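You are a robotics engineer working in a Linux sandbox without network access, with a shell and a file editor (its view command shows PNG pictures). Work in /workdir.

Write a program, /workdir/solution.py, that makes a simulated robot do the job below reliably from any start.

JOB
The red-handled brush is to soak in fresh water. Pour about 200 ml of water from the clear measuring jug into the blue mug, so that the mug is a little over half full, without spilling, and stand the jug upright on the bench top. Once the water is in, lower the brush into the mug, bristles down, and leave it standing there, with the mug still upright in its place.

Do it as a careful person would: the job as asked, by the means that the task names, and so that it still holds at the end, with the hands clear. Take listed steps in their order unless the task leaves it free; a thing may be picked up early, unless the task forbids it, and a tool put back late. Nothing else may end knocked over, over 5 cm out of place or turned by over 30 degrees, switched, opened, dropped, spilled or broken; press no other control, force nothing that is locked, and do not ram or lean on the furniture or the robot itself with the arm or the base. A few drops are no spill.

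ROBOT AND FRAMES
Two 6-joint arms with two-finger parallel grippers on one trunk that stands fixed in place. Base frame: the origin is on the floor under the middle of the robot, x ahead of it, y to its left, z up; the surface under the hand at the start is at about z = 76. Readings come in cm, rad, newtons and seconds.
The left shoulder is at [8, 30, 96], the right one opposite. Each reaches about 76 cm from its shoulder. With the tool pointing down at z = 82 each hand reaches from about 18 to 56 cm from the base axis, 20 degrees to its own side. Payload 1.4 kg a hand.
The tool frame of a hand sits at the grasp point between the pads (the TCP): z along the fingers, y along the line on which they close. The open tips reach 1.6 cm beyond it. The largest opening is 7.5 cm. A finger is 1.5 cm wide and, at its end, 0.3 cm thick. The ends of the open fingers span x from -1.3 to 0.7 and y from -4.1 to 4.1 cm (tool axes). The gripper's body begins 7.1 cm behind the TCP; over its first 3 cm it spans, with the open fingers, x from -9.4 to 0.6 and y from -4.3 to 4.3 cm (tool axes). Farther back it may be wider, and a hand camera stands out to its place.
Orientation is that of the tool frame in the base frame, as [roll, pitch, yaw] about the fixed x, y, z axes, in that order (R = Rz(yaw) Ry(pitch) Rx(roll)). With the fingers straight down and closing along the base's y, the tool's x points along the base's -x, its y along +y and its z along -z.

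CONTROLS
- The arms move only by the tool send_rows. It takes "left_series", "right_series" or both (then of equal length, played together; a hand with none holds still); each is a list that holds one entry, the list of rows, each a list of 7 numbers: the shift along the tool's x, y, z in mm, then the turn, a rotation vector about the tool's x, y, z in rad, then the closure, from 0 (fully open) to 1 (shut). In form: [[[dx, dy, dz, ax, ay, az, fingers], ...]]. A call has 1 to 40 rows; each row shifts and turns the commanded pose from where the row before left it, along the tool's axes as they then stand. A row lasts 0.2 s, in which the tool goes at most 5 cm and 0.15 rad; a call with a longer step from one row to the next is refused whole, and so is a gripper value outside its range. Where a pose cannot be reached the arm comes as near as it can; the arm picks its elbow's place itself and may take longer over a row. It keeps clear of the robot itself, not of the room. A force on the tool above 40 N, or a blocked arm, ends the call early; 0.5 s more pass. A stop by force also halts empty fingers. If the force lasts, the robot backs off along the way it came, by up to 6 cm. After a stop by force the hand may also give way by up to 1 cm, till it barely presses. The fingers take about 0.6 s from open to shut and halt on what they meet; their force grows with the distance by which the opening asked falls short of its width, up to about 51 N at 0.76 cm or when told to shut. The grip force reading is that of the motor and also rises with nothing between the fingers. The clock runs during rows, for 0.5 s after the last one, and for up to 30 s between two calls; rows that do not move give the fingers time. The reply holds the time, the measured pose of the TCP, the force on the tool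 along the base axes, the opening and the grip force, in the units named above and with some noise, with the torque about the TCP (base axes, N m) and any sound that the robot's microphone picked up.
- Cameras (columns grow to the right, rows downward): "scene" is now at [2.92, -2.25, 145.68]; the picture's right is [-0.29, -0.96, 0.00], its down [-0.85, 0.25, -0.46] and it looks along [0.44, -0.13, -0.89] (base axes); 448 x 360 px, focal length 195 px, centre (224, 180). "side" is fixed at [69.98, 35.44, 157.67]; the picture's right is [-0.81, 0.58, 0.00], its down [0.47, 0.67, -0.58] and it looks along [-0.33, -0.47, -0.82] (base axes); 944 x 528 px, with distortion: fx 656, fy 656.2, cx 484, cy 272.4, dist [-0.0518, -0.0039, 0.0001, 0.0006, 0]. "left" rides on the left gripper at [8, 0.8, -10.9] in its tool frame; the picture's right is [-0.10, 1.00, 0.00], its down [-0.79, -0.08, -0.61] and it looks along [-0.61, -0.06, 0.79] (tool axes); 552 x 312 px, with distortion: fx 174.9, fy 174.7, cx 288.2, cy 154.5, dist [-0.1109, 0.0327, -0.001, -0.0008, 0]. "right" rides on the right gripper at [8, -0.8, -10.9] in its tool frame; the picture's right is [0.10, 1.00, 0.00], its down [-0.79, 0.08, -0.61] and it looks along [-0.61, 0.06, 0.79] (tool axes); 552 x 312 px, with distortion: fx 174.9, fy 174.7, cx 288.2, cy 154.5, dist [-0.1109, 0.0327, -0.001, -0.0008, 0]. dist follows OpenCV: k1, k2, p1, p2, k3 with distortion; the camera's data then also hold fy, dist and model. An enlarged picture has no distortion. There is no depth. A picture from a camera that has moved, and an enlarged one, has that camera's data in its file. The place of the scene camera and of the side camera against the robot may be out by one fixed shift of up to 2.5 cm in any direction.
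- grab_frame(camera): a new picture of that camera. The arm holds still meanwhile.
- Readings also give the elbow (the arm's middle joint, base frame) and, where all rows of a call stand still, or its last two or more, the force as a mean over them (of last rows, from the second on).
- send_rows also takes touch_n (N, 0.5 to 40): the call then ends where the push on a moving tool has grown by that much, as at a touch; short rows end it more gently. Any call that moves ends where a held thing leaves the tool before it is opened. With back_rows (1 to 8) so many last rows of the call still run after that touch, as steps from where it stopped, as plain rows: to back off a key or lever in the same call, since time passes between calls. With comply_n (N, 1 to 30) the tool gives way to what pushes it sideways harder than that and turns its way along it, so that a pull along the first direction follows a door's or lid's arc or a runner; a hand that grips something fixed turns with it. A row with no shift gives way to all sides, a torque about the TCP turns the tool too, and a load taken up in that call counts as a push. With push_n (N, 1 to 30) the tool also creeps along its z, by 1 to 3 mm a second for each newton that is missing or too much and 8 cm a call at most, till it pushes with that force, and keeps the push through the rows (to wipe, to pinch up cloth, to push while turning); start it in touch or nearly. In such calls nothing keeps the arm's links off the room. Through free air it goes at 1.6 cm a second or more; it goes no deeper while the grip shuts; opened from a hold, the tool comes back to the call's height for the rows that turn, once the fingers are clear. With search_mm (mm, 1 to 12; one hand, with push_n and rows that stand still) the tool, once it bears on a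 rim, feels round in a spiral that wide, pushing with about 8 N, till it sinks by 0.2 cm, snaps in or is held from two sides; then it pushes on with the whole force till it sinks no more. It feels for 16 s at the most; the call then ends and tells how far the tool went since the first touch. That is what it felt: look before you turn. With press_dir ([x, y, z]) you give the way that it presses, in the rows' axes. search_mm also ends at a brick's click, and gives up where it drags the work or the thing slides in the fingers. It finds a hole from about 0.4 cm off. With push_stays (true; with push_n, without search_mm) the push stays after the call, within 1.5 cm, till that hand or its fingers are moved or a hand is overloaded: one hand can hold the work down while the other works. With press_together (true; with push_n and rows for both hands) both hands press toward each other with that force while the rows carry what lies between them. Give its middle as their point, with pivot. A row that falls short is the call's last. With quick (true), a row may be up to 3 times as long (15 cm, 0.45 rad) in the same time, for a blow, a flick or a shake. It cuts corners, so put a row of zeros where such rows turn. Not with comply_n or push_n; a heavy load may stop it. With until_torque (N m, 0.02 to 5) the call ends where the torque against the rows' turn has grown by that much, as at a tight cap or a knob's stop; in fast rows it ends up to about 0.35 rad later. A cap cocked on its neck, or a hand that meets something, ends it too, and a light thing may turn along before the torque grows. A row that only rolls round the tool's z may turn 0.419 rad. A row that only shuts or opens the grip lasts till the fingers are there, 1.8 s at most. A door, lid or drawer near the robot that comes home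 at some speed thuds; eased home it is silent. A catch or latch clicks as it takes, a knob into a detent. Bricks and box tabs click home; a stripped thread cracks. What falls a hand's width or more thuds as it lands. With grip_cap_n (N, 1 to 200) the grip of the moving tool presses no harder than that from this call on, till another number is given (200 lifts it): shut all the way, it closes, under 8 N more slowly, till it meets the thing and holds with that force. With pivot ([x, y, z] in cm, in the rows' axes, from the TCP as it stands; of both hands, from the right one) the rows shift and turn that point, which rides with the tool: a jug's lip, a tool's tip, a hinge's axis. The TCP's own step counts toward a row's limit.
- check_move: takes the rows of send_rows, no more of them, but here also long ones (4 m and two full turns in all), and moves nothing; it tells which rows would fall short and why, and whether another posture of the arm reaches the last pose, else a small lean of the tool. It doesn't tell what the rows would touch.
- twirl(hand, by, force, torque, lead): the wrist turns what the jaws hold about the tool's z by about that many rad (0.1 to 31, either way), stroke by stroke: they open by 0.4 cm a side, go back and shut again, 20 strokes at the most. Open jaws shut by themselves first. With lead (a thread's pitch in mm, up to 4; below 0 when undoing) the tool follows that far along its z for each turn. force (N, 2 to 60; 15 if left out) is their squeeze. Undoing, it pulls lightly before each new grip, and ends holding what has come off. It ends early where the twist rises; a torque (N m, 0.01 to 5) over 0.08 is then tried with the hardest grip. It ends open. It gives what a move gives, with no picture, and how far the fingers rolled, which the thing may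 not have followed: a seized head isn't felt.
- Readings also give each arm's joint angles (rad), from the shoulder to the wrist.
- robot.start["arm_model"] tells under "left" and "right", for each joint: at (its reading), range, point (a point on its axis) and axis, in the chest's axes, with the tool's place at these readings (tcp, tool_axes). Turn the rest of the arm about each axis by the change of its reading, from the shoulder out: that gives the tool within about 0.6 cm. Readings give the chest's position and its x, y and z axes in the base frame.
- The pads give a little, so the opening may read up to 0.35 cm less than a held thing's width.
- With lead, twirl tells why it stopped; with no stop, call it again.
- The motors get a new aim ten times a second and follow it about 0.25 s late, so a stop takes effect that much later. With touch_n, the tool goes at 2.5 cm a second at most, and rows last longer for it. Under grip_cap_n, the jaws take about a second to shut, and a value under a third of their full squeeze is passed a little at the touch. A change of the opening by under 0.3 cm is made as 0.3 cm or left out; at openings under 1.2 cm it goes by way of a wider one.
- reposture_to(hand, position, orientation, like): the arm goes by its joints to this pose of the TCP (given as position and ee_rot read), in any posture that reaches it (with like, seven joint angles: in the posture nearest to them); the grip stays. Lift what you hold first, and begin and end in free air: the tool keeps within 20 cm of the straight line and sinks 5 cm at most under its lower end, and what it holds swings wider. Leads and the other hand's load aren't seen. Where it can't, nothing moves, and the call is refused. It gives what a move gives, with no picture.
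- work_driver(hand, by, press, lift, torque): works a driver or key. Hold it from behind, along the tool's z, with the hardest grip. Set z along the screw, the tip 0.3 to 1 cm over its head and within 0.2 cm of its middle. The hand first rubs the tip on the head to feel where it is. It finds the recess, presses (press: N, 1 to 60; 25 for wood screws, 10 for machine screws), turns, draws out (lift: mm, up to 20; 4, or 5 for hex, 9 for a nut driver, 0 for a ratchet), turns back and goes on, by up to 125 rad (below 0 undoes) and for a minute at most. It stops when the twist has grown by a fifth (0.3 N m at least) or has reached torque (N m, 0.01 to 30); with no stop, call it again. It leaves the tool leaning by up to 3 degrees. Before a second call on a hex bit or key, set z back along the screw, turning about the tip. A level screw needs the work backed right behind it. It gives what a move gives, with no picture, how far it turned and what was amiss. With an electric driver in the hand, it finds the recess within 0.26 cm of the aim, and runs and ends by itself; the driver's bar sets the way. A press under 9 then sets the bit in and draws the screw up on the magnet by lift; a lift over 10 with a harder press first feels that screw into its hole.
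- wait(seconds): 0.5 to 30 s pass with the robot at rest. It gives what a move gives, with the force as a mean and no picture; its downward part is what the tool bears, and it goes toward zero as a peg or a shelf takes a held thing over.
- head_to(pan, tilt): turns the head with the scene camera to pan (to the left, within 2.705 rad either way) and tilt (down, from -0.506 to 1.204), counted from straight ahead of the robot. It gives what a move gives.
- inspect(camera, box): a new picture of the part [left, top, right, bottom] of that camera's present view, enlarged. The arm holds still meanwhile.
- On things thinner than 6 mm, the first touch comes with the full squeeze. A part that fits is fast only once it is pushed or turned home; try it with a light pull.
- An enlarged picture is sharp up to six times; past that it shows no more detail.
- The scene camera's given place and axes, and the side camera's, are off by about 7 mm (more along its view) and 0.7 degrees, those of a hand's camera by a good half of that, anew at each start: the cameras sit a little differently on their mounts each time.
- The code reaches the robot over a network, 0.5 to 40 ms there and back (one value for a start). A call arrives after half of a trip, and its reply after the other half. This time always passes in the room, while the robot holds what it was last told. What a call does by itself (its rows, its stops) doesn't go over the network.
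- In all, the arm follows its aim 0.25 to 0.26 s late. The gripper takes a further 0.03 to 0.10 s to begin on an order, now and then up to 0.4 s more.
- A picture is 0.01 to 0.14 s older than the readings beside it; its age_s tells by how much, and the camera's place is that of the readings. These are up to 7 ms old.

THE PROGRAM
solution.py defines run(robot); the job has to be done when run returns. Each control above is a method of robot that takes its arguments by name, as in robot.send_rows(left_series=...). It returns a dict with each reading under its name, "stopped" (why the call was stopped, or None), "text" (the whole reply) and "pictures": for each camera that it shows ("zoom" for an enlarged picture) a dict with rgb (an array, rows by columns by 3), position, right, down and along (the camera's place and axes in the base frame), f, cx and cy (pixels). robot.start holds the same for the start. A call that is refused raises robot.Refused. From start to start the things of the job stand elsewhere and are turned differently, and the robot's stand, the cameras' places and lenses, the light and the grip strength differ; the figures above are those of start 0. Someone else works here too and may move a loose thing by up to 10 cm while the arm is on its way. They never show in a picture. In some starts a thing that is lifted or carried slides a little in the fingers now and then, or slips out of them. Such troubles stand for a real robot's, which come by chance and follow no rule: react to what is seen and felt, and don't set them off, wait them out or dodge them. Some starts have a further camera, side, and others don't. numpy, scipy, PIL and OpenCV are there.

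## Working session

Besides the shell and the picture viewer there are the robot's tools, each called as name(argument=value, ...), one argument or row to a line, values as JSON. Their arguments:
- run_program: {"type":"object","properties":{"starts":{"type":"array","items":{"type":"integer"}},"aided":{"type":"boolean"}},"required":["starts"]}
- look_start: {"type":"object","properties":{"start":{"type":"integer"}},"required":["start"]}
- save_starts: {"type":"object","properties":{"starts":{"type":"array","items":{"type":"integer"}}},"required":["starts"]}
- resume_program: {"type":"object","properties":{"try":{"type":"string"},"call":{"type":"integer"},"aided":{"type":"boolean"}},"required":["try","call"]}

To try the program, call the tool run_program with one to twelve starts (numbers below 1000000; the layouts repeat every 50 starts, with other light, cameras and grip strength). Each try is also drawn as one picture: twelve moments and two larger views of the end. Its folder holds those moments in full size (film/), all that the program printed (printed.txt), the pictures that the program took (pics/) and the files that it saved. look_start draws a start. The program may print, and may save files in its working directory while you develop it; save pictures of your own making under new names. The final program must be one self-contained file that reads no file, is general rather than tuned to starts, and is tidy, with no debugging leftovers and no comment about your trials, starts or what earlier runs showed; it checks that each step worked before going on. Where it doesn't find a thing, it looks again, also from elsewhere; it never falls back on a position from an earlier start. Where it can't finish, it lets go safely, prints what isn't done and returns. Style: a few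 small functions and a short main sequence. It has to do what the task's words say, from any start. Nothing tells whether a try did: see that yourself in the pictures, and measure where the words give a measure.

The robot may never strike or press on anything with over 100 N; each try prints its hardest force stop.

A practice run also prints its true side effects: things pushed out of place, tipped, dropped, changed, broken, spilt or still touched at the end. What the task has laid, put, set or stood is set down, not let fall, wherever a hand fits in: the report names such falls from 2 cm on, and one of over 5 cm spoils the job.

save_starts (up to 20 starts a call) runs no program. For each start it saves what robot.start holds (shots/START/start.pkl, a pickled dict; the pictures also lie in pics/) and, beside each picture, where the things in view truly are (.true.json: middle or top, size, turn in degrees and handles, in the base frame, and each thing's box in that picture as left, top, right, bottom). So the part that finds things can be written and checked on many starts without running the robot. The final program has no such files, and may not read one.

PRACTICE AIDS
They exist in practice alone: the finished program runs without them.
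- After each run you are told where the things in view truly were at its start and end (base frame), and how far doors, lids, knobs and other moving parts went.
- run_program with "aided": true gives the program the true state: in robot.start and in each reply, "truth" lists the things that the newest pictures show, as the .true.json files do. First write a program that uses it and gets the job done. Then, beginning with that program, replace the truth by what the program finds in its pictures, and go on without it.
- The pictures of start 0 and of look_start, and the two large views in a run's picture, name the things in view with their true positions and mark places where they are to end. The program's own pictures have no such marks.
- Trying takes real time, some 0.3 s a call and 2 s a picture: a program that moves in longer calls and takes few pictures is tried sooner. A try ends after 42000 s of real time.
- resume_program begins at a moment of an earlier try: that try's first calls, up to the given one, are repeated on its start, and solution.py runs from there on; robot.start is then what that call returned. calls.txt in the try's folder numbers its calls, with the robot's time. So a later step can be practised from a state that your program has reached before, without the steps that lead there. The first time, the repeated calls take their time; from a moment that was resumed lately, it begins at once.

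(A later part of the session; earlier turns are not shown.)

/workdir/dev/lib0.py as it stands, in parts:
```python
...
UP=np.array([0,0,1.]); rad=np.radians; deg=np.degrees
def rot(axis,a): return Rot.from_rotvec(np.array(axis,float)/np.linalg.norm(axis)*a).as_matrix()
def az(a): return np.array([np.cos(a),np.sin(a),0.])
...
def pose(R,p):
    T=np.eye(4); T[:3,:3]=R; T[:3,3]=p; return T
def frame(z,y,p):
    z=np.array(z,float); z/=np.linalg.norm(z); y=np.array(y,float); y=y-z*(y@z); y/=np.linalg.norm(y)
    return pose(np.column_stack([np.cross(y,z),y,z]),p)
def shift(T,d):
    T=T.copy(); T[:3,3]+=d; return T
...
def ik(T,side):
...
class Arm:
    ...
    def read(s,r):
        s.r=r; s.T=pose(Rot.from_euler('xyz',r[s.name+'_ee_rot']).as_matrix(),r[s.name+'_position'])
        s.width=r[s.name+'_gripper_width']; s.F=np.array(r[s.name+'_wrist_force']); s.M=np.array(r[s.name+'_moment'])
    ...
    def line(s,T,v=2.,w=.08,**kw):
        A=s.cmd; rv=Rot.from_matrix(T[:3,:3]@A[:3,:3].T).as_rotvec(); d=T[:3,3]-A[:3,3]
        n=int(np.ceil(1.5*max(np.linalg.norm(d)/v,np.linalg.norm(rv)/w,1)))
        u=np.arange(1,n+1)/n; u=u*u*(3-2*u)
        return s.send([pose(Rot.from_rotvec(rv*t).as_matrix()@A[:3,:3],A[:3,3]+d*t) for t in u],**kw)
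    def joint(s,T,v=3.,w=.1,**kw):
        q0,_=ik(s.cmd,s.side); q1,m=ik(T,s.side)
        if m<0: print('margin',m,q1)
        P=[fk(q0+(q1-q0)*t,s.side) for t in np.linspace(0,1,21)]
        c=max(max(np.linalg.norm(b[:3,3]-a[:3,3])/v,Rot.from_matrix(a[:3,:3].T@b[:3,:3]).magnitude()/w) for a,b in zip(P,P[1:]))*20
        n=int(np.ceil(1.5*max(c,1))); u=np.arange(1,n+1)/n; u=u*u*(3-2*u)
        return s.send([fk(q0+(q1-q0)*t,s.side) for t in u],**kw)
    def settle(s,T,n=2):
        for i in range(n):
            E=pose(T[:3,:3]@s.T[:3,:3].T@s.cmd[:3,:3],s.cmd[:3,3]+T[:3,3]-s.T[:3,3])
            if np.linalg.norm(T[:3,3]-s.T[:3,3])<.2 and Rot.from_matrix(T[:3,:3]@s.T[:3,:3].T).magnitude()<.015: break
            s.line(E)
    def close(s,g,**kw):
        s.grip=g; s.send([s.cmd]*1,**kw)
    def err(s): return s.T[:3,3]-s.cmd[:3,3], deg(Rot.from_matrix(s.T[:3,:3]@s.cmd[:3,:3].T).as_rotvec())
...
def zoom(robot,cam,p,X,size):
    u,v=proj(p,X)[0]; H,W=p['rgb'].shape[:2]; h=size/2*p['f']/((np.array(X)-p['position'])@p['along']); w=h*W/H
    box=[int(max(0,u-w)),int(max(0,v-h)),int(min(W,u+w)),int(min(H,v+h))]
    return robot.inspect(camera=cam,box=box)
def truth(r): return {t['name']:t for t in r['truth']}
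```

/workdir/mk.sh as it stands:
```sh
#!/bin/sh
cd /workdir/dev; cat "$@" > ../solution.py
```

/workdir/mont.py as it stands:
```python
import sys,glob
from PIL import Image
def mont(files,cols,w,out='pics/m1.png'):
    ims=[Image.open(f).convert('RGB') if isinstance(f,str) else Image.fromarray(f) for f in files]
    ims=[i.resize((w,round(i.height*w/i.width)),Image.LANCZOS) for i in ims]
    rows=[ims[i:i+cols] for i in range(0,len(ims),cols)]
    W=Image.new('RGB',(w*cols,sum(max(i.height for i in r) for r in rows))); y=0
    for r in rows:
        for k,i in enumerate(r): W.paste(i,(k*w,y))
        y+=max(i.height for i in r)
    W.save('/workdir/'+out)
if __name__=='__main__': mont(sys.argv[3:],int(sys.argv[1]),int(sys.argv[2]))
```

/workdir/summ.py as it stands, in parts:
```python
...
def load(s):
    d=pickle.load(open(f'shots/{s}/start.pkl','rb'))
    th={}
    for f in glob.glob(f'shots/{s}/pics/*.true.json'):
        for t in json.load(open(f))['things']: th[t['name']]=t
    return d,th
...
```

```bash
cd /workdir; ls runs/005_start2/pics/*.png; python3 mont.py 3 620 runs/005_start2/pics/*zoom.png runs/005_start2/pics/0??_left.png
```

```text
runs/005_start2/pics/000_left.png
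runs/005_start2/pics/000_right.png
runs/005_start2/pics/000_scene.png
runs/005_start2/pics/000_side.png
runs/005_start2/pics/004_zoom.png
runs/005_start2/pics/005_zoom.png
runs/005_start2/pics/006_zoom.png
runs/005_start2/pics/008_scene.png
runs/005_start2/pics/009_zoom.png
runs/005_start2/pics/012_zoom.png
runs/005_start2/pics/016_zoom.png
runs/005_start2/pics/019_zoom.png
runs/005_start2/pics/020_left.png
```

View /workdir/pics/m1.png

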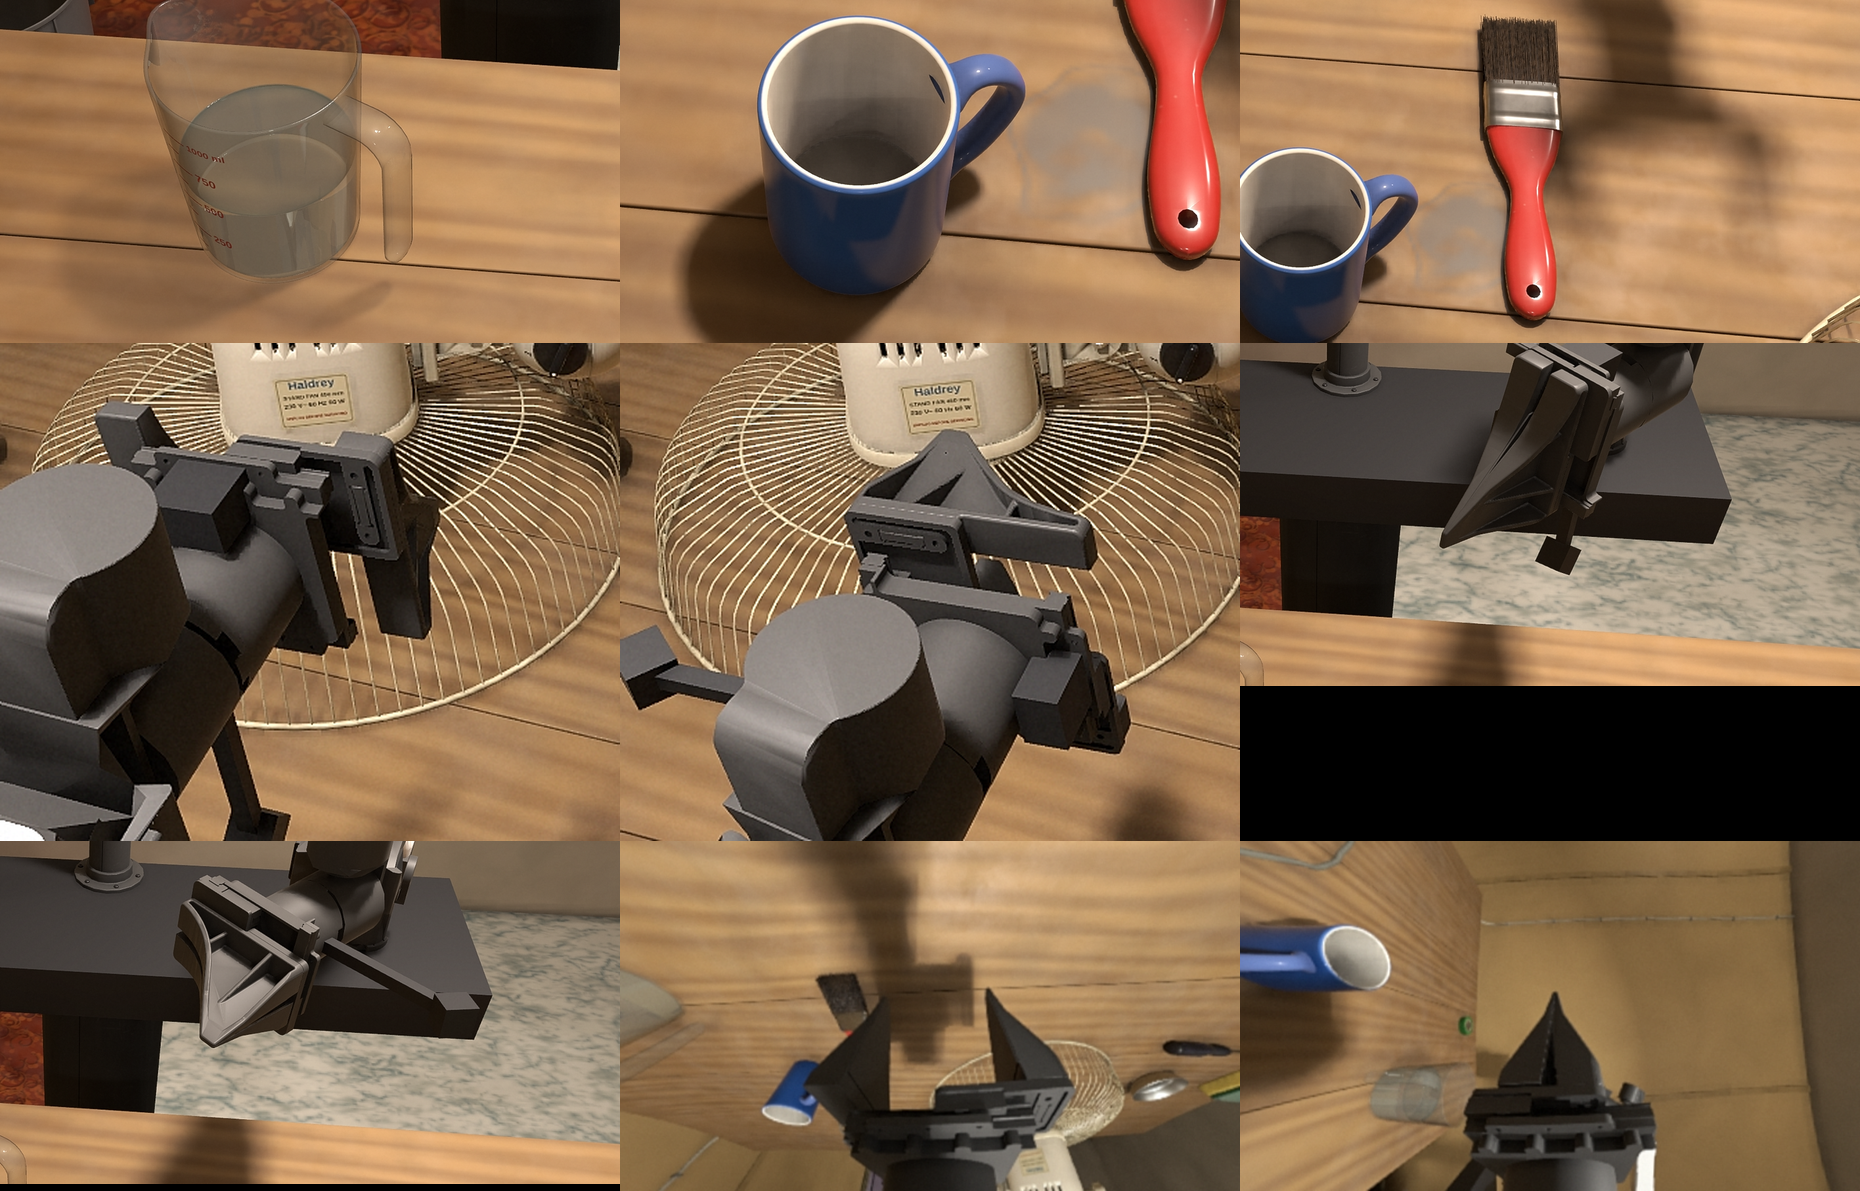

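```bash
cd /workdir; cat > dev/e2.py <<'E'
def jugpose(r):
    t=truth(r).get('measuring jug')
    return t
def show(tag,A,robot=None):
    t=truth(A.r).get('measuring jug')
    print(tag,'t',A.r['time'],'pos',A.T[:3,3],'err',*A.err(),'w',A.width,'gf',A.r[A.name+'_finger_force'],'F',A.F,'M',A.M)
    print('     ',{k:v for k,v in t.items() if k not in('name','size')} if t else None, {k:v for k,v in truth(A.r).get('mug',{}).items() if k not in('name','size','handles','foot_top_z')})
def run(robot):
    s=robot.start; th=truth(s)
    L,R=Arm(robot,'left'),Arm(robot,'right')
    j=th['measuring jug']; yaw=rad(j['yaw']); c=np.array([*j['centre'][:2],76.])-1.6*az(yaw)
    J=pose(rot(UP,yaw),c)
    R.line(shift(R.cmd,[0,0,8]))
    best=None
    for sg in(1,-1):
      for fl in(1,-1):
        for pit in(-.5,-.25,0,.25,.5):
            G=frame([np.sin(pit),0,-np.cos(pit)],[0,fl,0],[0,5.8*sg,14.5-2.0])
            m=min(ik(shift(J@G,[0,0,h]),-1)[1] for h in(0,8))-abs(pit)*.3
            if best is None or m>best[0]: best=(m,G,sg,fl,pit)
    print(best); G=best[1]
    R.joint(shift(J@G,[0,0,7])); R.settle(shift(J@G,[0,0,7])); show('above',R)
    robot.grab_frame(camera='right')
    R.line(shift(R.cmd,[0,0,-7])); show('down',R)
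    R.close(1); show('closed',R)
    R.line(shift(R.cmd,[0,0,5]),v=1); show('lifted',R)
    sd=s['pictures']['side']
    zoom(robot,'side',sd,c+[0,0,13],30)
    robot.grab_frame(camera='right')
    R.read(robot.wait(seconds=5)); show('waited',R)
    C=R.cmd.copy(); ax=J[:3,1]; sp=c+[0,0,19.5]-7*J[:3,0]
    for a in(20,40,50):
        Q=rot(ax,-rad(a)); T=pose(Q@C[:3,:3],sp+Q@(C[:3,3]-sp))
        print(ik(T,-1))
        R.line(T,v=1,w=.04); show('tilt%d'%a,R)
    zoom(robot,'side',sd,c+[0,0,13],30)
    robot.grab_frame(camera='right')
    R.read(robot.wait(seconds=5)); show('waited',R)
    R.line(C,v=1,w=.04); show('back',R)
    R.line(shift(R.cmd,[0,0,-5]),v=1); show('down',R)
    R.close(0); show('open',R)
    R.line(shift(R.cmd,[0,0,7])); show('up',R)
E
./mk.sh lib0.py e2.py
```

```text
(no output)
```

run_program(
  starts=[0],
  aided=true,
)

```text
start 0: the program ran to its end; ended at 43 s after 20 calls; force stops 0; side effects: none; picture: runs/006_start0/film.png
truly, at the start (base frame, cm): measuring jug middle [48.2, -16.4, 83.2], turned 23.0 degrees; mug middle [58.1, 1.5, 80.7], turned -159.0 degrees; wooden bench top top [73.0, 25.0, 76.0], turned -90.0 degrees; dusting brush middle [53.0, 12.0, 76.8], turned -180.0 degrees; insulating tape middle [59.0, -45.0, 76.9], turned -90.0 degrees; right bench drawer middle [50.4, -11.0, 63.6], slid to 0.0 (shut 0.0, open 34.0); left bench drawer middle [50.4, 61.0, 63.6], slid to 0.0 (shut 0.0, open 34.0); swing knob middle [76.5, 51.5, 95.5], slid to 0.0 (shut 0.0, open 0.8); white fan head middle [80.5, 44.0, 92.0], turned -152.0 degrees; white guard nut middle [80.5, 44.0, 84.6], turned -152.0 degrees; rear fan guard middle [80.5, 44.0, 80.9], turned -152.0 degrees; motor shaft middle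 [80.5, 44.0, 80.6], turned to 0.0 degrees (shut 0.0, open 360.0); black speed dial middle [84.0, 26.5, 91.8], turned to 0.0 degrees (shut 0.0, open 135.0)
truly, at the end (base frame, cm): measuring jug middle [47.2, -16.0, 83.2], turned 24.0 degrees; mug middle [58.1, 1.5, 80.7], turned -159.0 degrees; wooden bench top top [73.0, 25.0, 76.0], turned -90.0 degrees; dusting brush middle [53.0, 12.0, 76.8], turned -180.0 degrees; right bench drawer middle [50.4, -11.0, 63.6], slid to 0.0 (shut 0.0, open 34.0); insulating tape middle [59.0, -45.0, 76.9], turned -90.0 degrees; left bench drawer middle [50.4, 61.0, 63.6], slid to 0.0 (shut 0.0, open 34.0); swing knob middle [76.5, 51.5, 95.5], slid to 0.0 (shut 0.0, open 0.8); white fan head middle [80.5, 44.0, 92.0], turned -152.0 degrees; rear fan guard middle [80.5, 44.0, 80.9], turned -152.0 degrees; black speed dial middle [84.0, 26.5, 91.8], turned to 0.0 degrees (shut 0.0, open 135.0)
truly, parts that move: right bench drawer slides from 0 (shut) to 340 (open) mm: 0 at the start, 0 to 0 on the way, 0 at the end; left bench drawer slides from 0 (shut) to 340 (open) mm: 0 at the start, 0 to 0 on the way, 0 at the end; swing knob slides from 0 (shut) to 8 (open) mm: 0 at the start, 0 to 0 on the way, 0 at the end; motor shaft turns from 0 (shut) to 360 (open) degrees: 0 at the start, 0 to 0 on the way, 0 at the end; black speed dial turns from 0 (shut) to 135 (open) degrees: 0 at the start, 0 to 0 on the way, 0 at the end
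7.1, 95.1], 'handles': [[53.6, -13.0, 88.2]]} {'centre': [58.1, 1.5, 80.7], 'yaw': -159.0, 'tilt': 0}
(array([ 0.47, -0.14,  2.4 , -0.32, -0.07,  0.02]), np.float64(0.6583360668184883))
tilt40 t 22.9 pos [ 41.23 -12.65  92.88] err [-2.64 -0.87 -5.8 ] [-3.91 12.09  0.33] w 0.49 gf 50.7 F [ 3.8  1.3 -6.2] M [ 0.23  0.46 -0.02]
      {'centre': [47.0, -15.8, 87.6], 'yaw': 23.0, 'tilt': 27, 'foot_top_z': [76.9, 98.3], 'handles': [[53.4, -13.2, 91.9]]} {'centre': [58.1, 1.5, 80.7], 'yaw': -159.0, 'tilt': 0}
(array([ 0.48, -0.18,  2.55, -0.62, -0.08,  0.01]), np.float64(0.49955653319707993))
tilt50 t 24.8 pos [ 40.88 -12.8   93.21] err [-2.39 -0.76 -6.54] [-4.36 13.3   0.33] w 0.49 gf 51.5 F [ 4.6  0.1 -5.7] M [0.16 0.5  0.03]
      {'centre': [47.4, -15.8, 88.6], 'yaw': 23.0, 'tilt': 36, 'foot_top_z': [77.3, 99.8], 'handles': [[53.0, -13.5, 93.8]]} {'centre': [58.1, 1.5, 80.7], 'yaw': -159.0, 'tilt': 0}
waited t 30.4 pos [ 40.85 -12.8   93.19] err [-2.42 -0.76 -6.56] [-4.37 13.29  0.27] w 0.49 gf 51.2 F [ 3.8  0.8 -6.1] M [0.12 0.49 0.03]
      {'centre': [47.3, -15.8, 88.6], 'yaw': 23.0, 'tilt': 36, 'foot_top_z': [77.3, 99.8], 'handles': [[53.0, -13.5, 93.8]]} {'centre': [58.1, 1.5, 80.7], 'yaw': -159.0, 'tilt': 0}
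back t 37.6 pos [ 42.59 -11.74  91.87] err [-1.78 -0.17 -1.94] [-0.26  4.99  0.13] w 0.49 gf 50.8 F [-4.2 -0.6 -5.3] M [ 0.31  0.07 -0.07]
      {'centre': [45.1, -16.0, 84.7], 'yaw': 24.0, 'tilt': 9, 'foot_top_z': [76.0, 93.5], 'handles': [[52.5, -12.8, 84.5]]} {'centre': [58.1, 1.5, 80.7], 'yaw': -159.0, 'tilt': 0}
down t 39.7 pos [ 44.2  -11.52  90.01] err [-0.17  0.05  1.2 ] [ 0.2   0.08 -0.5 ] w 0.49 gf 51.1 F [0.1 1.2 7.5] M [-0.3  -0.06 -0.22]
      {'centre': [47.4, -16.0, 83.4], 'yaw': 24.0, 'tilt': 3, 'foot_top_z': [75.7, 91.2], 'handles': [[54.8, -12.8, 83.8]]} {'centre': [58.1, 1.5, 80.7], 'yaw': -159.0, 'tilt': 0}
open t 41.7 pos [ 44.16 -11.47  90.06] err [-0.21  0.1   1.25] [ 0.12  0.11 -0.53] w 7.51 gf 0.1 F [-0.9  0.  -0.4] M [-0.01  0.02 -0.02]
      {'centre': [47.2, -16.0, 83.2], 'yaw': 24.0, 'tilt': 0, 'foot_top_z': [76.0, 90.5], 'handles': [[54.5, -12.7, 84.0]]} {'centre': [58.1, 1.5, 80.7], 'yaw': -159.0, 'tilt': 0}
up t 43.4 pos [ 44.29 -11.47  94.89] err [-0.08  0.1  -0.92] [-0.29  0.94 -0.04] w 7.51 gf 0.1 F [-0.7 -0.2 -2.1] M [ 0.06 -0.07 -0.04]
      {'centre': [47.2, -16.0, 83.2], 'yaw': 24.0, 'tilt': 0, 'foot_top_z': [76.0, 90.5], 'handles': [[54.5, -12.7, 84.0]]} {'centre': [58.1, 1.5, 80.7], 'yaw': -159.0, 'tilt': 0}
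```

```bash
cd /workdir; cut -c1-150 runs/006_start0/printed.txt | head -20; python3 mont.py 3 600 runs/006_start0/pics/*zoom.png $(ls runs/006_start0/pics/0??_right.png | tail -3)
```

```text
(np.float64(0.6167091028625912), array([[-0.88,  0.  ,  0.48,  0.  ],
       [ 0.  ,  1.  ,  0.  ,  5.8 ],
       [-0.48,  0.  , -0.88, 12.5 ],
       [ 0.  ,  0.  ,  0.  ,  1.  ]]), 1, 1, 0.5)
above t 5.5 pos [ 44.45 -11.67  95.31] err [ 0.08 -0.1  -0.5 ] [-0.09  0.89 -0.07] w 7.51 gf 0.1 F [3.3 0.6 0.6] M [ 0.02 -0.01  0.05]
      {'centre': [48.2, -16.4, 83.2], 'yaw': 23.0, 'tilt': 0, 'foot_top_z': [76.0, 90.5], 'handles': [[55.7, -13.3, 84.0]]} {'centre': [58.1, 1.5, 80.
down t 7.3 pos [ 44.56 -11.57  89.44] err [0.19 0.   0.63] [ 0.44 -0.37 -0.07] w 7.51 gf 0.0 F [ 0.8 -0.9  2.1] M [-0.05  0.1   0.04]
      {'centre': [48.2, -16.4, 83.2], 'yaw': 23.0, 'tilt': 0, 'foot_top_z': [76.0, 90.5], 'handles': [[55.7, -13.3, 84.0]]} {'centre': [58.1, 1.5, 80.
closed t 8.4 pos [ 44.61 -11.71  89.4 ] err [ 0.24 -0.14  0.59] [-0.18 -0.7  -0.18] w 0.5 gf 51.1 F [1.2 0.9 1.9] M [-0.26  0.16 -0.01]
      {'centre': [48.3, -16.4, 83.2], 'yaw': 24.0, 'tilt': 0, 'foot_top_z': [76.0, 90.5], 'handles': [[55.7, -13.1, 84.0]]} {'centre': [58.1, 1.5, 80.
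lifted t 10.6 pos [ 42.57 -12.06  91.02] err [-1.8  -0.49 -2.79] [-1.32  5.91  0.1 ] w 0.49 gf 51.2 F [-5.  -3.4 -9.5] M [0.28 0.01 0.01]
      {'centre': [45.4, -16.6, 84.2], 'yaw': 23.0, 'tilt': 7, 'foot_top_z': [75.8, 92.7], 'handles': [[52.8, -13.5, 84.1]]} {'centre': [58.1, 1.5, 80.
waited t 16.2 pos [ 42.61 -12.02  91.14] err [-1.76 -0.45 -2.67] [-1.16  5.79  0.15] w 0.49 gf 51.3 F [-0.2 -0.6 -8.7] M [0.32 0.04 0.02]
      {'centre': [45.5, -16.6, 84.3], 'yaw': 23.0, 'tilt': 7, 'foot_top_z': [75.9, 92.8], 'handles': [[52.9, -13.4, 84.2]]} {'centre': [58.1, 1.5, 80.
(array([ 0.46,  0.04,  2.05,  0.19, -0.05,  0.04]), np.float64(1.0018003594184228))
tilt20 t 19.5 pos [ 42.04 -12.21  92.45] err [-2.48 -0.7  -3.84] [-2.34  9.33  0.22] w 0.49 gf 51.0 F [ 5.2  1.9 -5.7] M [0.25 0.33 0.09]
      {'centre': [46.4, -16.0, 86.1], 'yaw': 23.0, 'tilt': 11, 'foot_top_z': [77.1, 95.1], 'handles': [[53.6, -13.0, 88.2]]} {'centre': [58.1, 1.5, 80
(array([ 0.47, -0.14,  2.4 , -0.32, -0.07,  0.02]), np.float64(0.6583360668184883))
tilt40 t 22.9 pos [ 41.23 -12.65  92.88] err [-2.64 -0.87 -5.8 ] [-3.91 12.09  0.33] w 0.49 gf 50.7 F [ 3.8  1.3 -6.2] M [ 0.23  0.46 -0.02]
      {'centre': [47.0, -15.8, 87.6], 'yaw': 23.0, 'tilt': 27, 'foot_top_z': [76.9, 98.3], 'handles': [[53.4, -13.2, 91.9]]} {'centre': [58.1, 1.5, 80
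```

View /workdir/pics/m1.png

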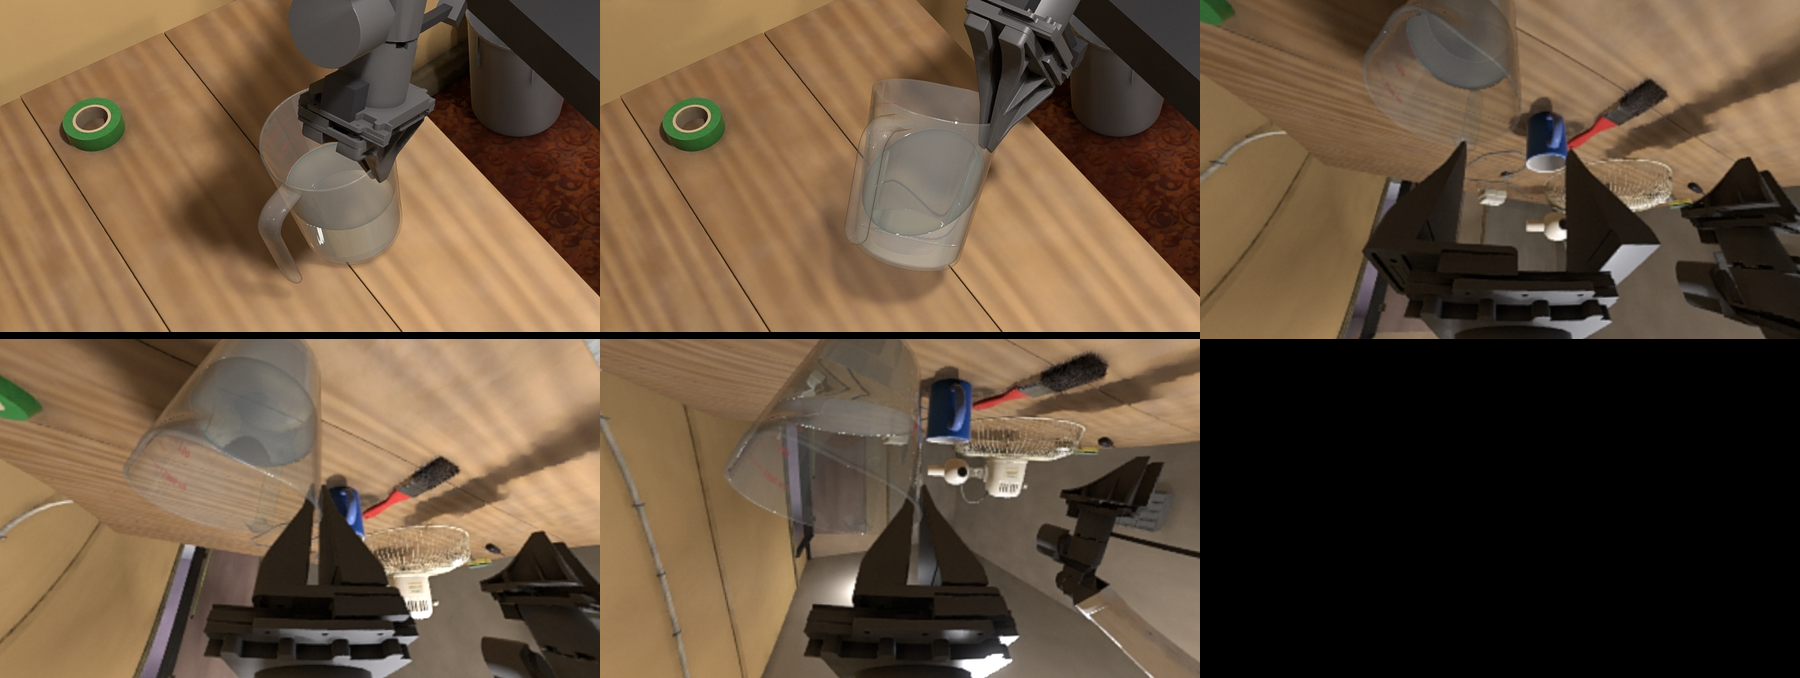

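```bash
cd /workdir; cat > dev/e3.py <<'E'
def run(robot):
    s=robot.start; th=truth(s)
    L,R=Arm(robot,'left'),Arm(robot,'right')
    t0=time.time()
    out={'truth':th}
    R.line(shift(R.cmd,[0,0,8]))
    R.joint(frame([.7,0,-1],[0,1,0],[30,-36,108]),v=4,w=.12)
    L.joint(frame([.7,0,-1],[0,1,0],[30,36,108]),v=4,w=.12)
    r=robot.head_to(pan=-0.05,tilt=0.9)
    p=robot.grab_frame(camera='scene')['pictures']['scene']; out['wide']=p
    out['mid']=zoom(robot,'scene',p,[52,-4,80],62)['pictures']['zoom']
    for n,sz in(('measuring jug',26),('mug',15),('dusting brush',26)):
        out[n]=zoom(robot,'scene',p,th[n]['centre'],sz)['pictures']['zoom']
    out['side']=zoom(robot,'side',s['pictures']['side'],th['measuring jug']['centre'],24)['pictures']['zoom']
    r=robot.wait(seconds=.5); out['truth2']=truth(r)
    pickle.dump(out,open('data.pkl','wb'))
E
./mk.sh lib0.py e3.py
```

```text
(no output)
```

run_program(
  starts=[0,1,2,3,4,5,6,7,8,9,10,11],
  aided=true,
)

```text
start 0: the program ran to its end; ended at 9 s after 11 calls; force stops 0; side effects: none; picture: runs/007_start0/film.png
truly, at the start (base frame, cm): measuring jug middle [48.2, -16.4, 83.2], turned 23.0 degrees; mug middle [58.1, 1.5, 80.7], turned -159.0 degrees; wooden bench top top [73.0, 25.0, 76.0], turned -90.0 degrees; dusting brush middle [53.0, 12.0, 76.8], turned -180.0 degrees; insulating tape middle [59.0, -45.0, 76.9], turned -90.0 degrees; right bench drawer middle [50.4, -11.0, 63.6], slid to 0.0 (shut 0.0, open 34.0); left bench drawer middle [50.4, 61.0, 63.6], slid to 0.0 (shut 0.0, open 34.0); swing knob middle [76.5, 51.5, 95.5], slid to 0.0 (shut 0.0, open 0.8); white fan head middle [80.5, 44.0, 92.0], turned -152.0 degrees; white guard nut middle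 [80.5, 44.0, 84.6], turned -152.0 degrees; rear fan guard middle [80.5, 44.0, 80.9], turned -152.0 degrees; motor shaft middle [80.5, 44.0, 80.6], turned to 0.0 degrees (shut 0.0, open 360.0); black speed dial middle [84.0, 26.5, 91.8], turned to 0.0 degrees (shut 0.0, open 135.0)
truly, at the end (base frame, cm): measuring jug middle [48.2, -16.4, 83.2], turned 23.0 degrees; mug middle [58.1, 1.5, 80.7], turned -159.0 degrees; wooden bench top top [73.0, 25.0, 76.0], turned -90.0 degrees; dusting brush middle [53.0, 12.0, 76.8], turned -180.0 degrees; insulating tape middle [59.0, -45.0, 76.9], turned -90.0 degrees
truly, parts that move: right bench drawer slides from 0 (shut) to 340 (open) mm: 0 at the start, 0 to 0 on the way, 0 at the end; left bench drawer slides from 0 (shut) to 340 (open) mm: 0 at the start, 0 to 0 on the way, 0 at the end; swing knob slides from 0 (shut) to 8 (open) mm: 0 at the start, 0 to 0 on the way, 0 at the end; motor shaft turns from 0 (shut) to 360 (open) degrees: 0 at the start, 0 to 0 on the way, 0 at the end; black speed dial turns from 0 (shut) to 135 (open) degrees: 0 at the start, 0 to 0 on the way, 0 at the end

start 1: the program ran to its end; ended at 9 s after 11 calls; force stops 0; side effects: none; picture: runs/007_start1/film.png
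truly, at the start (base frame, cm): measuring jug middle [58.1, -24.3, 83.2], turned 163.0 degrees; mug middle [50.9, 1.7, 80.7], turned 135.0 degrees; wooden bench top top [68.0, 30.0, 76.0], turned -90.0 degrees; dusting brush middle [48.0, 17.0, 76.8], turned -180.0 degrees; insulating tape middle [54.0, -40.0, 76.9], turned -90.0 degrees; right bench drawer middle [45.4, -6.0, 63.6], slid to 0.0 (shut 0.0, open 34.0); black speed dial middle [79.0, 31.5, 91.8], turned to 0.0 degrees (shut 0.0, open 135.0); white fan head middle [75.5, 49.0, 92.0], turned -152.0 degrees; white guard nut middle [75.5, 49.0, 84.6], turned -152.0 degrees; rear fan guard middle [75.5, 49.0, 80.9], turned -152.0 degrees; motor shaft middle [75.5, 49.0, 80.6], turned to 0.0 degrees (shut 0.0, open 360.0); neck bracket middle [79.6, 41.3, 91.7], turned to -0.0 degrees (shut 0.0, open 35.0); tilt ratchet middle [79.8, 40.9, 91.8], turned to -0.0 degrees (shut 0.0, open 20.0); cross-head pivot bolt middle [80.9, 39.0, 91.8], turned 11.0 degrees; swing knob middle [71.5, 56.5, 95.5], slid to 0.0 (shut 0.0, open 0.8); round fan neck middle [82.3, 36.1, 91.8], turned -152.0 degrees
truly, at the end (base frame, cm): measuring jug middle [58.1, -24.3, 83.2], turned 163.0 degrees; mug middle [50.9, 1.7, 80.7], turned 135.0 degrees; wooden bench top top [68.0, 30.0, 76.0], turned -90.0 degrees; dusting brush middle [48.0, 17.0, 76.8], turned -180.0 degrees; insulating tape middle [54.0, -40.0, 76.9], turned -90.0 degrees
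truly, parts that move: right bench drawer slides from 0 (shut) to 340 (open) mm: 0 at the start, 0 to 0 on the way, 0 at the end; black speed dial turns from 0 (shut) to 135 (open) degrees: 0 at the start, 0 to 0 on the way, 0 at the end; motor shaft turns from 0 (shut) to 360 (open) degrees: 0 at the start, 0 to 0 on the way, 0 at the end; neck bracket turns from 0 (shut) to 35 (open) degrees: -0 at the start, -0 to -0 on the way, -0 at the end; tilt ratchet turns from 0 (shut) to 20 (open) degrees: -0 at the start, -0 to -0 on the way, -0 at the end; swing knob slides from 0 (shut) to 8 (open) mm: 0 at the start, 0 to 0 on the way, 0 at the end

start 2: the program ran to its end; ended at 9 s after 11 calls; force stops 0; side effects: none; picture: runs/007_start2/film.png
truly, at the start (base frame, cm): measuring jug middle [44.0, -11.9, 83.2], turned 62.0 degrees; mug middle [62.6, 4.5, 80.7], turned 119.0 degrees; wooden bench top top [73.0, 30.0, 76.0], turned -90.0 degrees; dusting brush middle [53.0, 17.0, 76.8], turned -180.0 degrees; insulating tape middle [59.0, -40.0, 76.9], turned -90.0 degrees; right bench drawer middle [50.4, -6.0, 63.6], slid to 0.0 (shut 0.0, open 34.0); black speed dial middle [84.0, 31.5, 91.8], turned to 0.0 degrees (shut 0.0, open 135.0); left bench drawer middle [50.4, 66.0, 63.6], slid to 0.0 (shut 0.0, open 34.0)
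truly, at the end (base frame, cm): measuring jug middle [44.0, -11.9, 83.2], turned 62.0 degrees; mug middle [62.6, 4.5, 80.7], turned 119.0 degrees; wooden bench top top [73.0, 30.0, 76.0], turned -90.0 degrees; dusting brush middle [53.0, 17.0, 76.8], turned -180.0 degrees; insulating tape middle [59.0, -40.0, 76.9], turned -90.0 degrees
truly, parts that move: right bench drawer slides from 0 (shut) to 340 (open) mm: 0 at the start, 0 to 0 on the way, 0 at the end; black speed dial turns from 0 (shut) to 135 (open) degrees: 0 at the start, 0 to 0 on the way, 0 at the end; left bench drawer slides from 0 (shut) to 340 (open) mm: 0 at the start, 0 to 0 on the way, 0 at the end

start 3: the program ran to its end; ended at 9 s after 11 calls; force stops 0; side effects: none; picture: runs/007_start3/film.png
truly, at the start (base frame, cm): measuring jug middle [60.8, -21.0, 83.2], turned 88.0 degrees; mug middle [60.1, 2.9, 80.7], turned 35.0 degrees; wooden bench top top [78.0, 35.0, 76.0], turned -90.0 degrees; dusting brush middle [58.5, 18.2, 76.8], turned -176.0 degrees; insulating tape middle [64.0, -35.0, 76.9], turned -90.0 degrees; right bench drawer middle [55.4, -1.0, 63.6], slid to 0.0 (shut 0.0, open 34.0)
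truly, at the end (base frame, cm): measuring jug middle [60.8, -21.0, 83.2], turned 88.0 degrees; mug middle [60.1, 2.9, 80.7], turned 35.0 degrees; wooden bench top top [78.0, 35.0, 76.0], turned -90.0 degrees; dusting brush middle [58.5, 18.2, 76.8], turned -176.0 degrees
truly, parts that move: right bench drawer slides from 0 (shut) to 340 (open) mm: 0 at the start, 0 to 0 on the way, 0 at the end

start 4: the program ran to its end; ended at 9 s after 11 calls; force stops 0; side effects: none; picture: runs/007_start4/film.png
truly, at the start (base frame, cm): measuring jug middle [55.3, -14.7, 83.2], turned 143.0 degrees; mug middle [49.7, 11.3, 80.7], turned 88.0 degrees; wooden bench top top [73.0, 35.0, 76.0], turned -90.0 degrees; dusting brush middle [41.0, 16.0, 76.8], turned -91.0 degrees; insulating tape middle [59.0, -35.0, 76.9], turned -90.0 degrees; right bench drawer middle [50.4, -1.0, 63.6], slid to 0.0 (shut 0.0, open 34.0); black speed dial middle [84.0, 36.5, 91.8], turned to 0.0 degrees (shut 0.0, open 135.0)
truly, at the end (base frame, cm): measuring jug middle [55.3, -14.7, 83.2], turned 143.0 degrees; mug middle [49.7, 11.3, 80.7], turned 88.0 degrees; wooden bench top top [73.0, 35.0, 76.0], turned -90.0 degrees; dusting brush middle [41.0, 16.0, 76.8], turned -91.0 degrees; insulating tape middle [59.0, -35.0, 76.9], turned -90.0 degrees
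truly, parts that move: right bench drawer slides from 0 (shut) to 340 (open) mm: 0 at the start, 0 to 0 on the way, 0 at the end; black speed dial turns from 0 (shut) to 135 (open) degrees: 0 at the start, 0 to 0 on the way, 0 at the end

start 5: the program ran to its end; ended at 9 s after 11 calls; force stops 0; side effects: none; picture: runs/007_start5/film.png
truly, at the start (base frame, cm): measuring jug middle [43.7, -19.6, 83.2], turned -115.0 degrees; mug middle [49.3, 2.8, 80.7], turned -152.0 degrees; wooden bench top top [73.0, 30.0, 76.0], turned -90.0 degrees; dusting brush middle [53.0, 17.0, 76.8], turned -180.0 degrees; insulating tape middle [59.0, -40.0, 76.9], turned -90.0 degrees; right bench drawer middle [50.4, -6.0, 63.6], slid to 0.0 (shut 0.0, open 34.0); black speed dial middle [84.0, 31.5, 91.8], turned to 0.0 degrees (shut 0.0, open 135.0); left bench drawer middle [50.4, 66.0, 63.6], slid to 0.0 (shut 0.0, open 34.0)
truly, at the end (base frame, cm): measuring jug middle [43.7, -19.6, 83.2], turned -115.0 degrees; mug middle [49.3, 2.8, 80.7], turned -152.0 degrees; wooden bench top top [73.0, 30.0, 76.0], turned -90.0 degrees; dusting brush middle [53.0, 17.0, 76.8], turned -180.0 degrees; insulating tape middle [59.0, -40.0, 76.9], turned -90.0 degrees
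truly, parts that move: right bench drawer slides from 0 (shut) to 340 (open) mm: 0 at the start, 0 to 0 on the way, 0 at the end; black speed dial turns from 0 (shut) to 135 (open) degrees: 0 at the start, 0 to 0 on the way, 0 at the end; left bench drawer slides from 0 (shut) to 340 (open) mm: 0 at the start, 0 to 0 on the way, 0 at the end

start 6: the program ran to its end; ended at 10 s after 11 calls; force stops 0; side effects: none; picture: runs/007_start6/film.png
truly, at the start (base frame, cm): measuring jug middle [40.3, -27.9, 83.2], turned 17.0 degrees; mug middle [61.5, -0.5, 80.7], turned -73.0 degrees; wooden bench top top [68.0, 25.0, 76.0], turned -90.0 degrees; dusting brush middle [39.3, 1.2, 76.8], turned -163.0 degrees; insulating tape middle [54.0, -45.0, 76.9], turned -90.0 degrees; right bench drawer middle [45.4, -11.0, 63.6], slid to 0.0 (shut 0.0, open 34.0); white fan head middle [75.5, 44.0, 92.0], turned -152.0 degrees; white guard nut middle [75.5, 44.0, 84.6], turned -152.0 degrees; swing knob middle [71.5, 51.5, 95.5], slid to 0.0 (shut 0.0, open 0.8); rear fan guard middle [75.5, 44.0, 80.9], turned -152.0 degrees; motor shaft middle [75.5, 44.0, 80.6], turned to 0.0 degrees (shut 0.0, open 360.0); black speed dial middle [79.0, 26.5, 91.8], turned to 0.0 degrees (shut 0.0, open 135.0); left bench drawer middle [45.4, 61.0, 63.6], slid to 0.0 (shut 0.0, open 34.0); neck bracket middle [79.6, 36.3, 91.7], turned to -0.0 degrees (shut 0.0, open 35.0); cross-head pivot bolt middle [80.9, 34.0, 91.8], turned 11.0 degrees; round fan neck middle [82.3, 31.1, 91.8], turned -152.0 degrees
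truly, at the end (base frame, cm): measuring jug middle [40.3, -27.9, 83.2], turned 17.0 degrees; mug middle [61.5, -0.5, 80.7], turned -73.0 degrees; wooden bench top top [68.0, 25.0, 76.0], turned -90.0 degrees; dusting brush middle [39.3, 1.2, 76.8], turned -163.0 degrees; insulating tape middle [54.0, -45.0, 76.9], turned -90.0 degrees
truly, parts that move: right bench drawer slides from 0 (shut) to 340 (open) mm: 0 at the start, 0 to 0 on the way, 0 at the end; swing knob slides from 0 (shut) to 8 (open) mm: 0 at the start, 0 to 0 on the way, 0 at the end; motor shaft turns from 0 (shut) to 360 (open) degrees: 0 at the start, 0 to 0 on the way, 0 at the end; black speed dial turns from 0 (shut) to 135 (open) degrees: 0 at the start, 0 to 0 on the way, 0 at the end; left bench drawer slides from 0 (shut) to 340 (open) mm: 0 at the start, 0 to 0 on the way, 0 at the end; neck bracket turns from 0 (shut) to 35 (open) degrees: -0 at the start, -0 to -0 on the way, -0 at the end
STOP None ['right hand out of reach, approached as far as the arm can: row 4 (row 4: joint 4 at its end (1 is at the shoulder); short by 0.6 cm and 0.0 rad)']

start 7: the program ran to its end; ended at 9 s after 11 calls; force stops 0; side effects: none; picture: runs/007_start7/film.png
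truly, at the start (base frame, cm): measuring jug middle [48.4, -25.9, 83.2], turned -142.0 degrees; mug middle [69.9, 8.8, 80.7], turned 171.0 degrees; wooden bench top top [78.0, 30.0, 76.0], turned -90.0 degrees; dusting brush middle [53.1, 5.2, 76.8], turned -75.0 degrees; insulating tape middle [64.0, -40.0, 76.9], turned -90.0 degrees; right bench drawer middle [55.4, -6.0, 63.6], slid to 0.0 (shut 0.0, open 34.0)
truly, at the end (base frame, cm): measuring jug middle [48.4, -25.9, 83.2], turned -142.0 degrees; mug middle [69.9, 8.8, 80.7], turned 171.0 degrees; wooden bench top top [78.0, 30.0, 76.0], turned -90.0 degrees; dusting brush middle [53.1, 5.2, 76.8], turned -75.0 degrees
truly, parts that move: right bench drawer slides from 0 (shut) to 340 (open) mm: 0 at the start, 0 to 0 on the way, 0 at the end

start 8: the program ran to its end; ended at 9 s after 11 calls; force stops 0; side effects: none; picture: runs/007_start8/film.png
truly, at the start (base frame, cm): measuring jug middle [61.3, -19.5, 83.2], turned 166.0 degrees; mug middle [55.8, 9.2, 80.7], turned 102.0 degrees; wooden bench top top [73.0, 35.0, 76.0], turned -90.0 degrees; dusting brush middle [53.0, 22.0, 76.8], turned -180.0 degrees; insulating tape middle [59.0, -35.0, 76.9], turned -90.0 degrees; right bench drawer middle [50.4, -1.0, 63.6], slid to 0.0 (shut 0.0, open 34.0)
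truly, at the end (base frame, cm): measuring jug middle [61.3, -19.5, 83.2], turned 166.0 degrees; mug middle [55.8, 9.2, 80.7], turned 102.0 degrees; wooden bench top top [73.0, 35.0, 76.0], turned -90.0 degrees; dusting brush middle [53.0, 22.0, 76.8], turned -180.0 degrees; insulating tape middle [59.0, -35.0, 76.9], turned -90.0 degrees
truly, parts that move: right bench drawer slides from 0 (shut) to 340 (open) mm: 0 at the start, 0 to 0 on the way, 0 at the end

start 9: the program ran to its end; ended at 9 s after 11 calls; force stops 0; side effects: none; picture: runs/007_start9/film.png
truly, at the start (base frame, cm): measuring jug middle [40.3, -10.5, 83.2], turned 102.0 degrees; mug middle [62.8, -10.3, 80.7], turned -85.0 degrees; wooden bench top top [68.0, 25.0, 76.0], turned -90.0 degrees; dusting brush middle [48.0, 12.0, 76.8], turned -180.0 degrees; insulating tape middle [54.0, -45.0, 76.9], turned -90.0 degrees; right bench drawer middle [45.4, -11.0, 63.6], slid to 0.0 (shut 0.0, open 34.0); white fan head middle [75.5, 44.0, 92.0], turned -152.0 degrees; white guard nut middle [75.5, 44.0, 84.6], turned -152.0 degrees; rear fan guard middle [75.5, 44.0, 80.9], turned -152.0 degrees; swing knob middle [71.5, 51.5, 95.5], slid to 0.0 (shut 0.0, open 0.8); motor shaft middle [75.5, 44.0, 80.6], turned to 0.0 degrees (shut 0.0, open 360.0); black speed dial middle [79.0, 26.5, 91.8], turned to 0.0 degrees (shut 0.0, open 135.0); left bench drawer middle [45.4, 61.0, 63.6], slid to 0.0 (shut 0.0, open 34.0); neck bracket middle [79.6, 36.3, 91.7], turned to -0.0 degrees (shut 0.0, open 35.0); round fan neck middle [82.3, 31.1, 91.8], turned -152.0 degrees; grey motor lead middle [81.0, 33.7, 100.9]
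truly, at the end (base frame, cm): measuring jug middle [40.3, -10.5, 83.2], turned 102.0 degrees; mug middle [62.8, -10.3, 80.7], turned -85.0 degrees; wooden bench top top [68.0, 25.0, 76.0], turned -90.0 degrees; dusting brush middle [48.0, 12.0, 76.8], turned -180.0 degrees; insulating tape middle [54.0, -45.0, 76.9], turned -90.0 degrees
truly, parts that move: right bench drawer slides from 0 (shut) to 340 (open) mm: 0 at the start, 0 to 0 on the way, 0 at the end; swing knob slides from 0 (shut) to 8 (open) mm: 0 at the start, 0 to 0 on the way, 0 at the end; motor shaft turns from 0 (shut) to 360 (open) degrees: 0 at the start, 0 to 0 on the way, 0 at the end; black speed dial turns from 0 (shut) to 135 (open) degrees: 0 at the start, 0 to 0 on the way, 0 at the end; left bench drawer slides from 0 (shut) to 340 (open) mm: 0 at the start, 0 to 0 on the way, 0 at the end; neck bracket turns from 0 (shut) to 35 (open) degrees: -0 at the start, -0 to -0 on the way, -0 at the end

start 10: the program ran to its end; ended at 9 s after 11 calls; force stops 0; side effects: none; picture: runs/007_start10/film.png
truly, at the start (base frame, cm): measuring jug middle [59.8, -25.5, 83.2], turned -37.0 degrees; mug middle [64.3, -5.2, 80.7], turned -141.0 degrees; wooden bench top top [73.0, 25.0, 76.0], turned -90.0 degrees; dusting brush middle [48.4, 7.3, 76.8], turned -9.0 degrees; insulating tape middle [59.0, -45.0, 76.9], turned -90.0 degrees; right bench drawer middle [50.4, -11.0, 63.6], slid to 0.0 (shut 0.0, open 34.0); left bench drawer middle [50.4, 61.0, 63.6], slid to 0.0 (shut 0.0, open 34.0); swing knob middle [76.5, 51.5, 95.5], slid to 0.0 (shut 0.0, open 0.8); white fan head middle [80.5, 44.0, 92.0], turned -152.0 degrees; white guard nut middle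 [80.5, 44.0, 84.6], turned -152.0 degrees; rear fan guard middle [80.5, 44.0, 80.9], turned -152.0 degrees; motor shaft middle [80.5, 44.0, 80.6], turned to 0.0 degrees (shut 0.0, open 360.0); black speed dial middle [84.0, 26.5, 91.8], turned to 0.0 degrees (shut 0.0, open 135.0)
truly, at the end (base frame, cm): measuring jug middle [59.8, -25.5, 83.2], turned -37.0 degrees; mug middle [64.3, -5.2, 80.7], turned -141.0 degrees; wooden bench top top [73.0, 25.0, 76.0], turned -90.0 degrees; dusting brush middle [48.4, 7.3, 76.8], turned -9.0 degrees; insulating tape middle [59.0, -45.0, 76.9], turned -90.0 degrees
truly, parts that move: right bench drawer slides from 0 (shut) to 340 (open) mm: 0 at the start, 0 to 0 on the way, 0 at the end; left bench drawer slides from 0 (shut) to 340 (open) mm: 0 at the start, 0 to 0 on the way, 0 at the end; swing knob slides from 0 (shut) to 8 (open) mm: 0 at the start, 0 to 0 on the way, 0 at the end; motor shaft turns from 0 (shut) to 360 (open) degrees: 0 at the start, 0 to 0 on the way, 0 at the end; black speed dial turns from 0 (shut) to 135 (open) degrees: 0 at the start, 0 to 0 on the way, 0 at the end

start 11: the program ran to its end; ended at 9 s after 11 calls; force stops 0; side effects: none; picture: runs/007_start11/film.png
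truly, at the start (base frame, cm): measuring jug middle [51.6, -21.9, 83.2], turned 151.0 degrees; mug middle [66.0, -3.4, 80.7], turned 100.0 degrees; wooden bench top top [73.0, 30.0, 76.0], turned -90.0 degrees; dusting brush middle [48.7, 5.1, 76.8], turned -42.0 degrees; insulating tape middle [59.0, -40.0, 76.9], turned -90.0 degrees; right bench drawer middle [50.4, -6.0, 63.6], slid to 0.0 (shut 0.0, open 34.0); black speed dial middle [84.0, 31.5, 91.8], turned to 0.0 degrees (shut 0.0, open 135.0); left bench drawer middle [50.4, 66.0, 63.6], slid to 0.0 (shut 0.0, open 34.0); white fan head middle [80.5, 49.0, 92.0], turned -152.0 degrees; white guard nut middle [80.5, 49.0, 84.6], turned -152.0 degrees
truly, at the end (base frame, cm): measuring jug middle [51.6, -21.9, 83.2], turned 151.0 degrees; mug middle [66.0, -3.4, 80.7], turned 100.0 degrees; wooden bench top top [73.0, 30.0, 76.0], turned -90.0 degrees; dusting brush middle [48.7, 5.1, 76.8], turned -42.0 degrees; insulating tape middle [59.0, -40.0, 76.9], turned -90.0 degrees
truly, parts that move: right bench drawer slides from 0 (shut) to 340 (open) mm: 0 at the start, 0 to 0 on the way, 0 at the end; black speed dial turns from 0 (shut) to 135 (open) degrees: 0 at the start, 0 to 0 on the way, 0 at the end; left bench drawer slides from 0 (shut) to 340 (open) mm: 0 at the start, 0 to 0 on the way, 0 at the end
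```

```bash
cd /workdir; ls runs/007_start0; cat > v1.py <<'E'
import pickle,numpy as np,cv2
from mont import mont
ims=[]
for s in (1,3,5,6,8,10):
    d=pickle.load(open(f'runs/007_start{s}/data.pkl','rb'))
    a=d['measuring jug']['rgb']; f=cv2.GaussianBlur(a.astype(np.float32),(0,0),1.5)+4
    c=np.log(f[...,0]/f[...,2]); m=np.median(c)
    g=np.clip((c/m-.1)*230,0,255).astype(np.uint8)
    ims+=[a,np.dstack([g]*3)]
mont(ims,4,448)
E
python3 v1.py
```

```text
calls.txt
data.pkl
film
film.png
pics
printed.txt
solution.py
```

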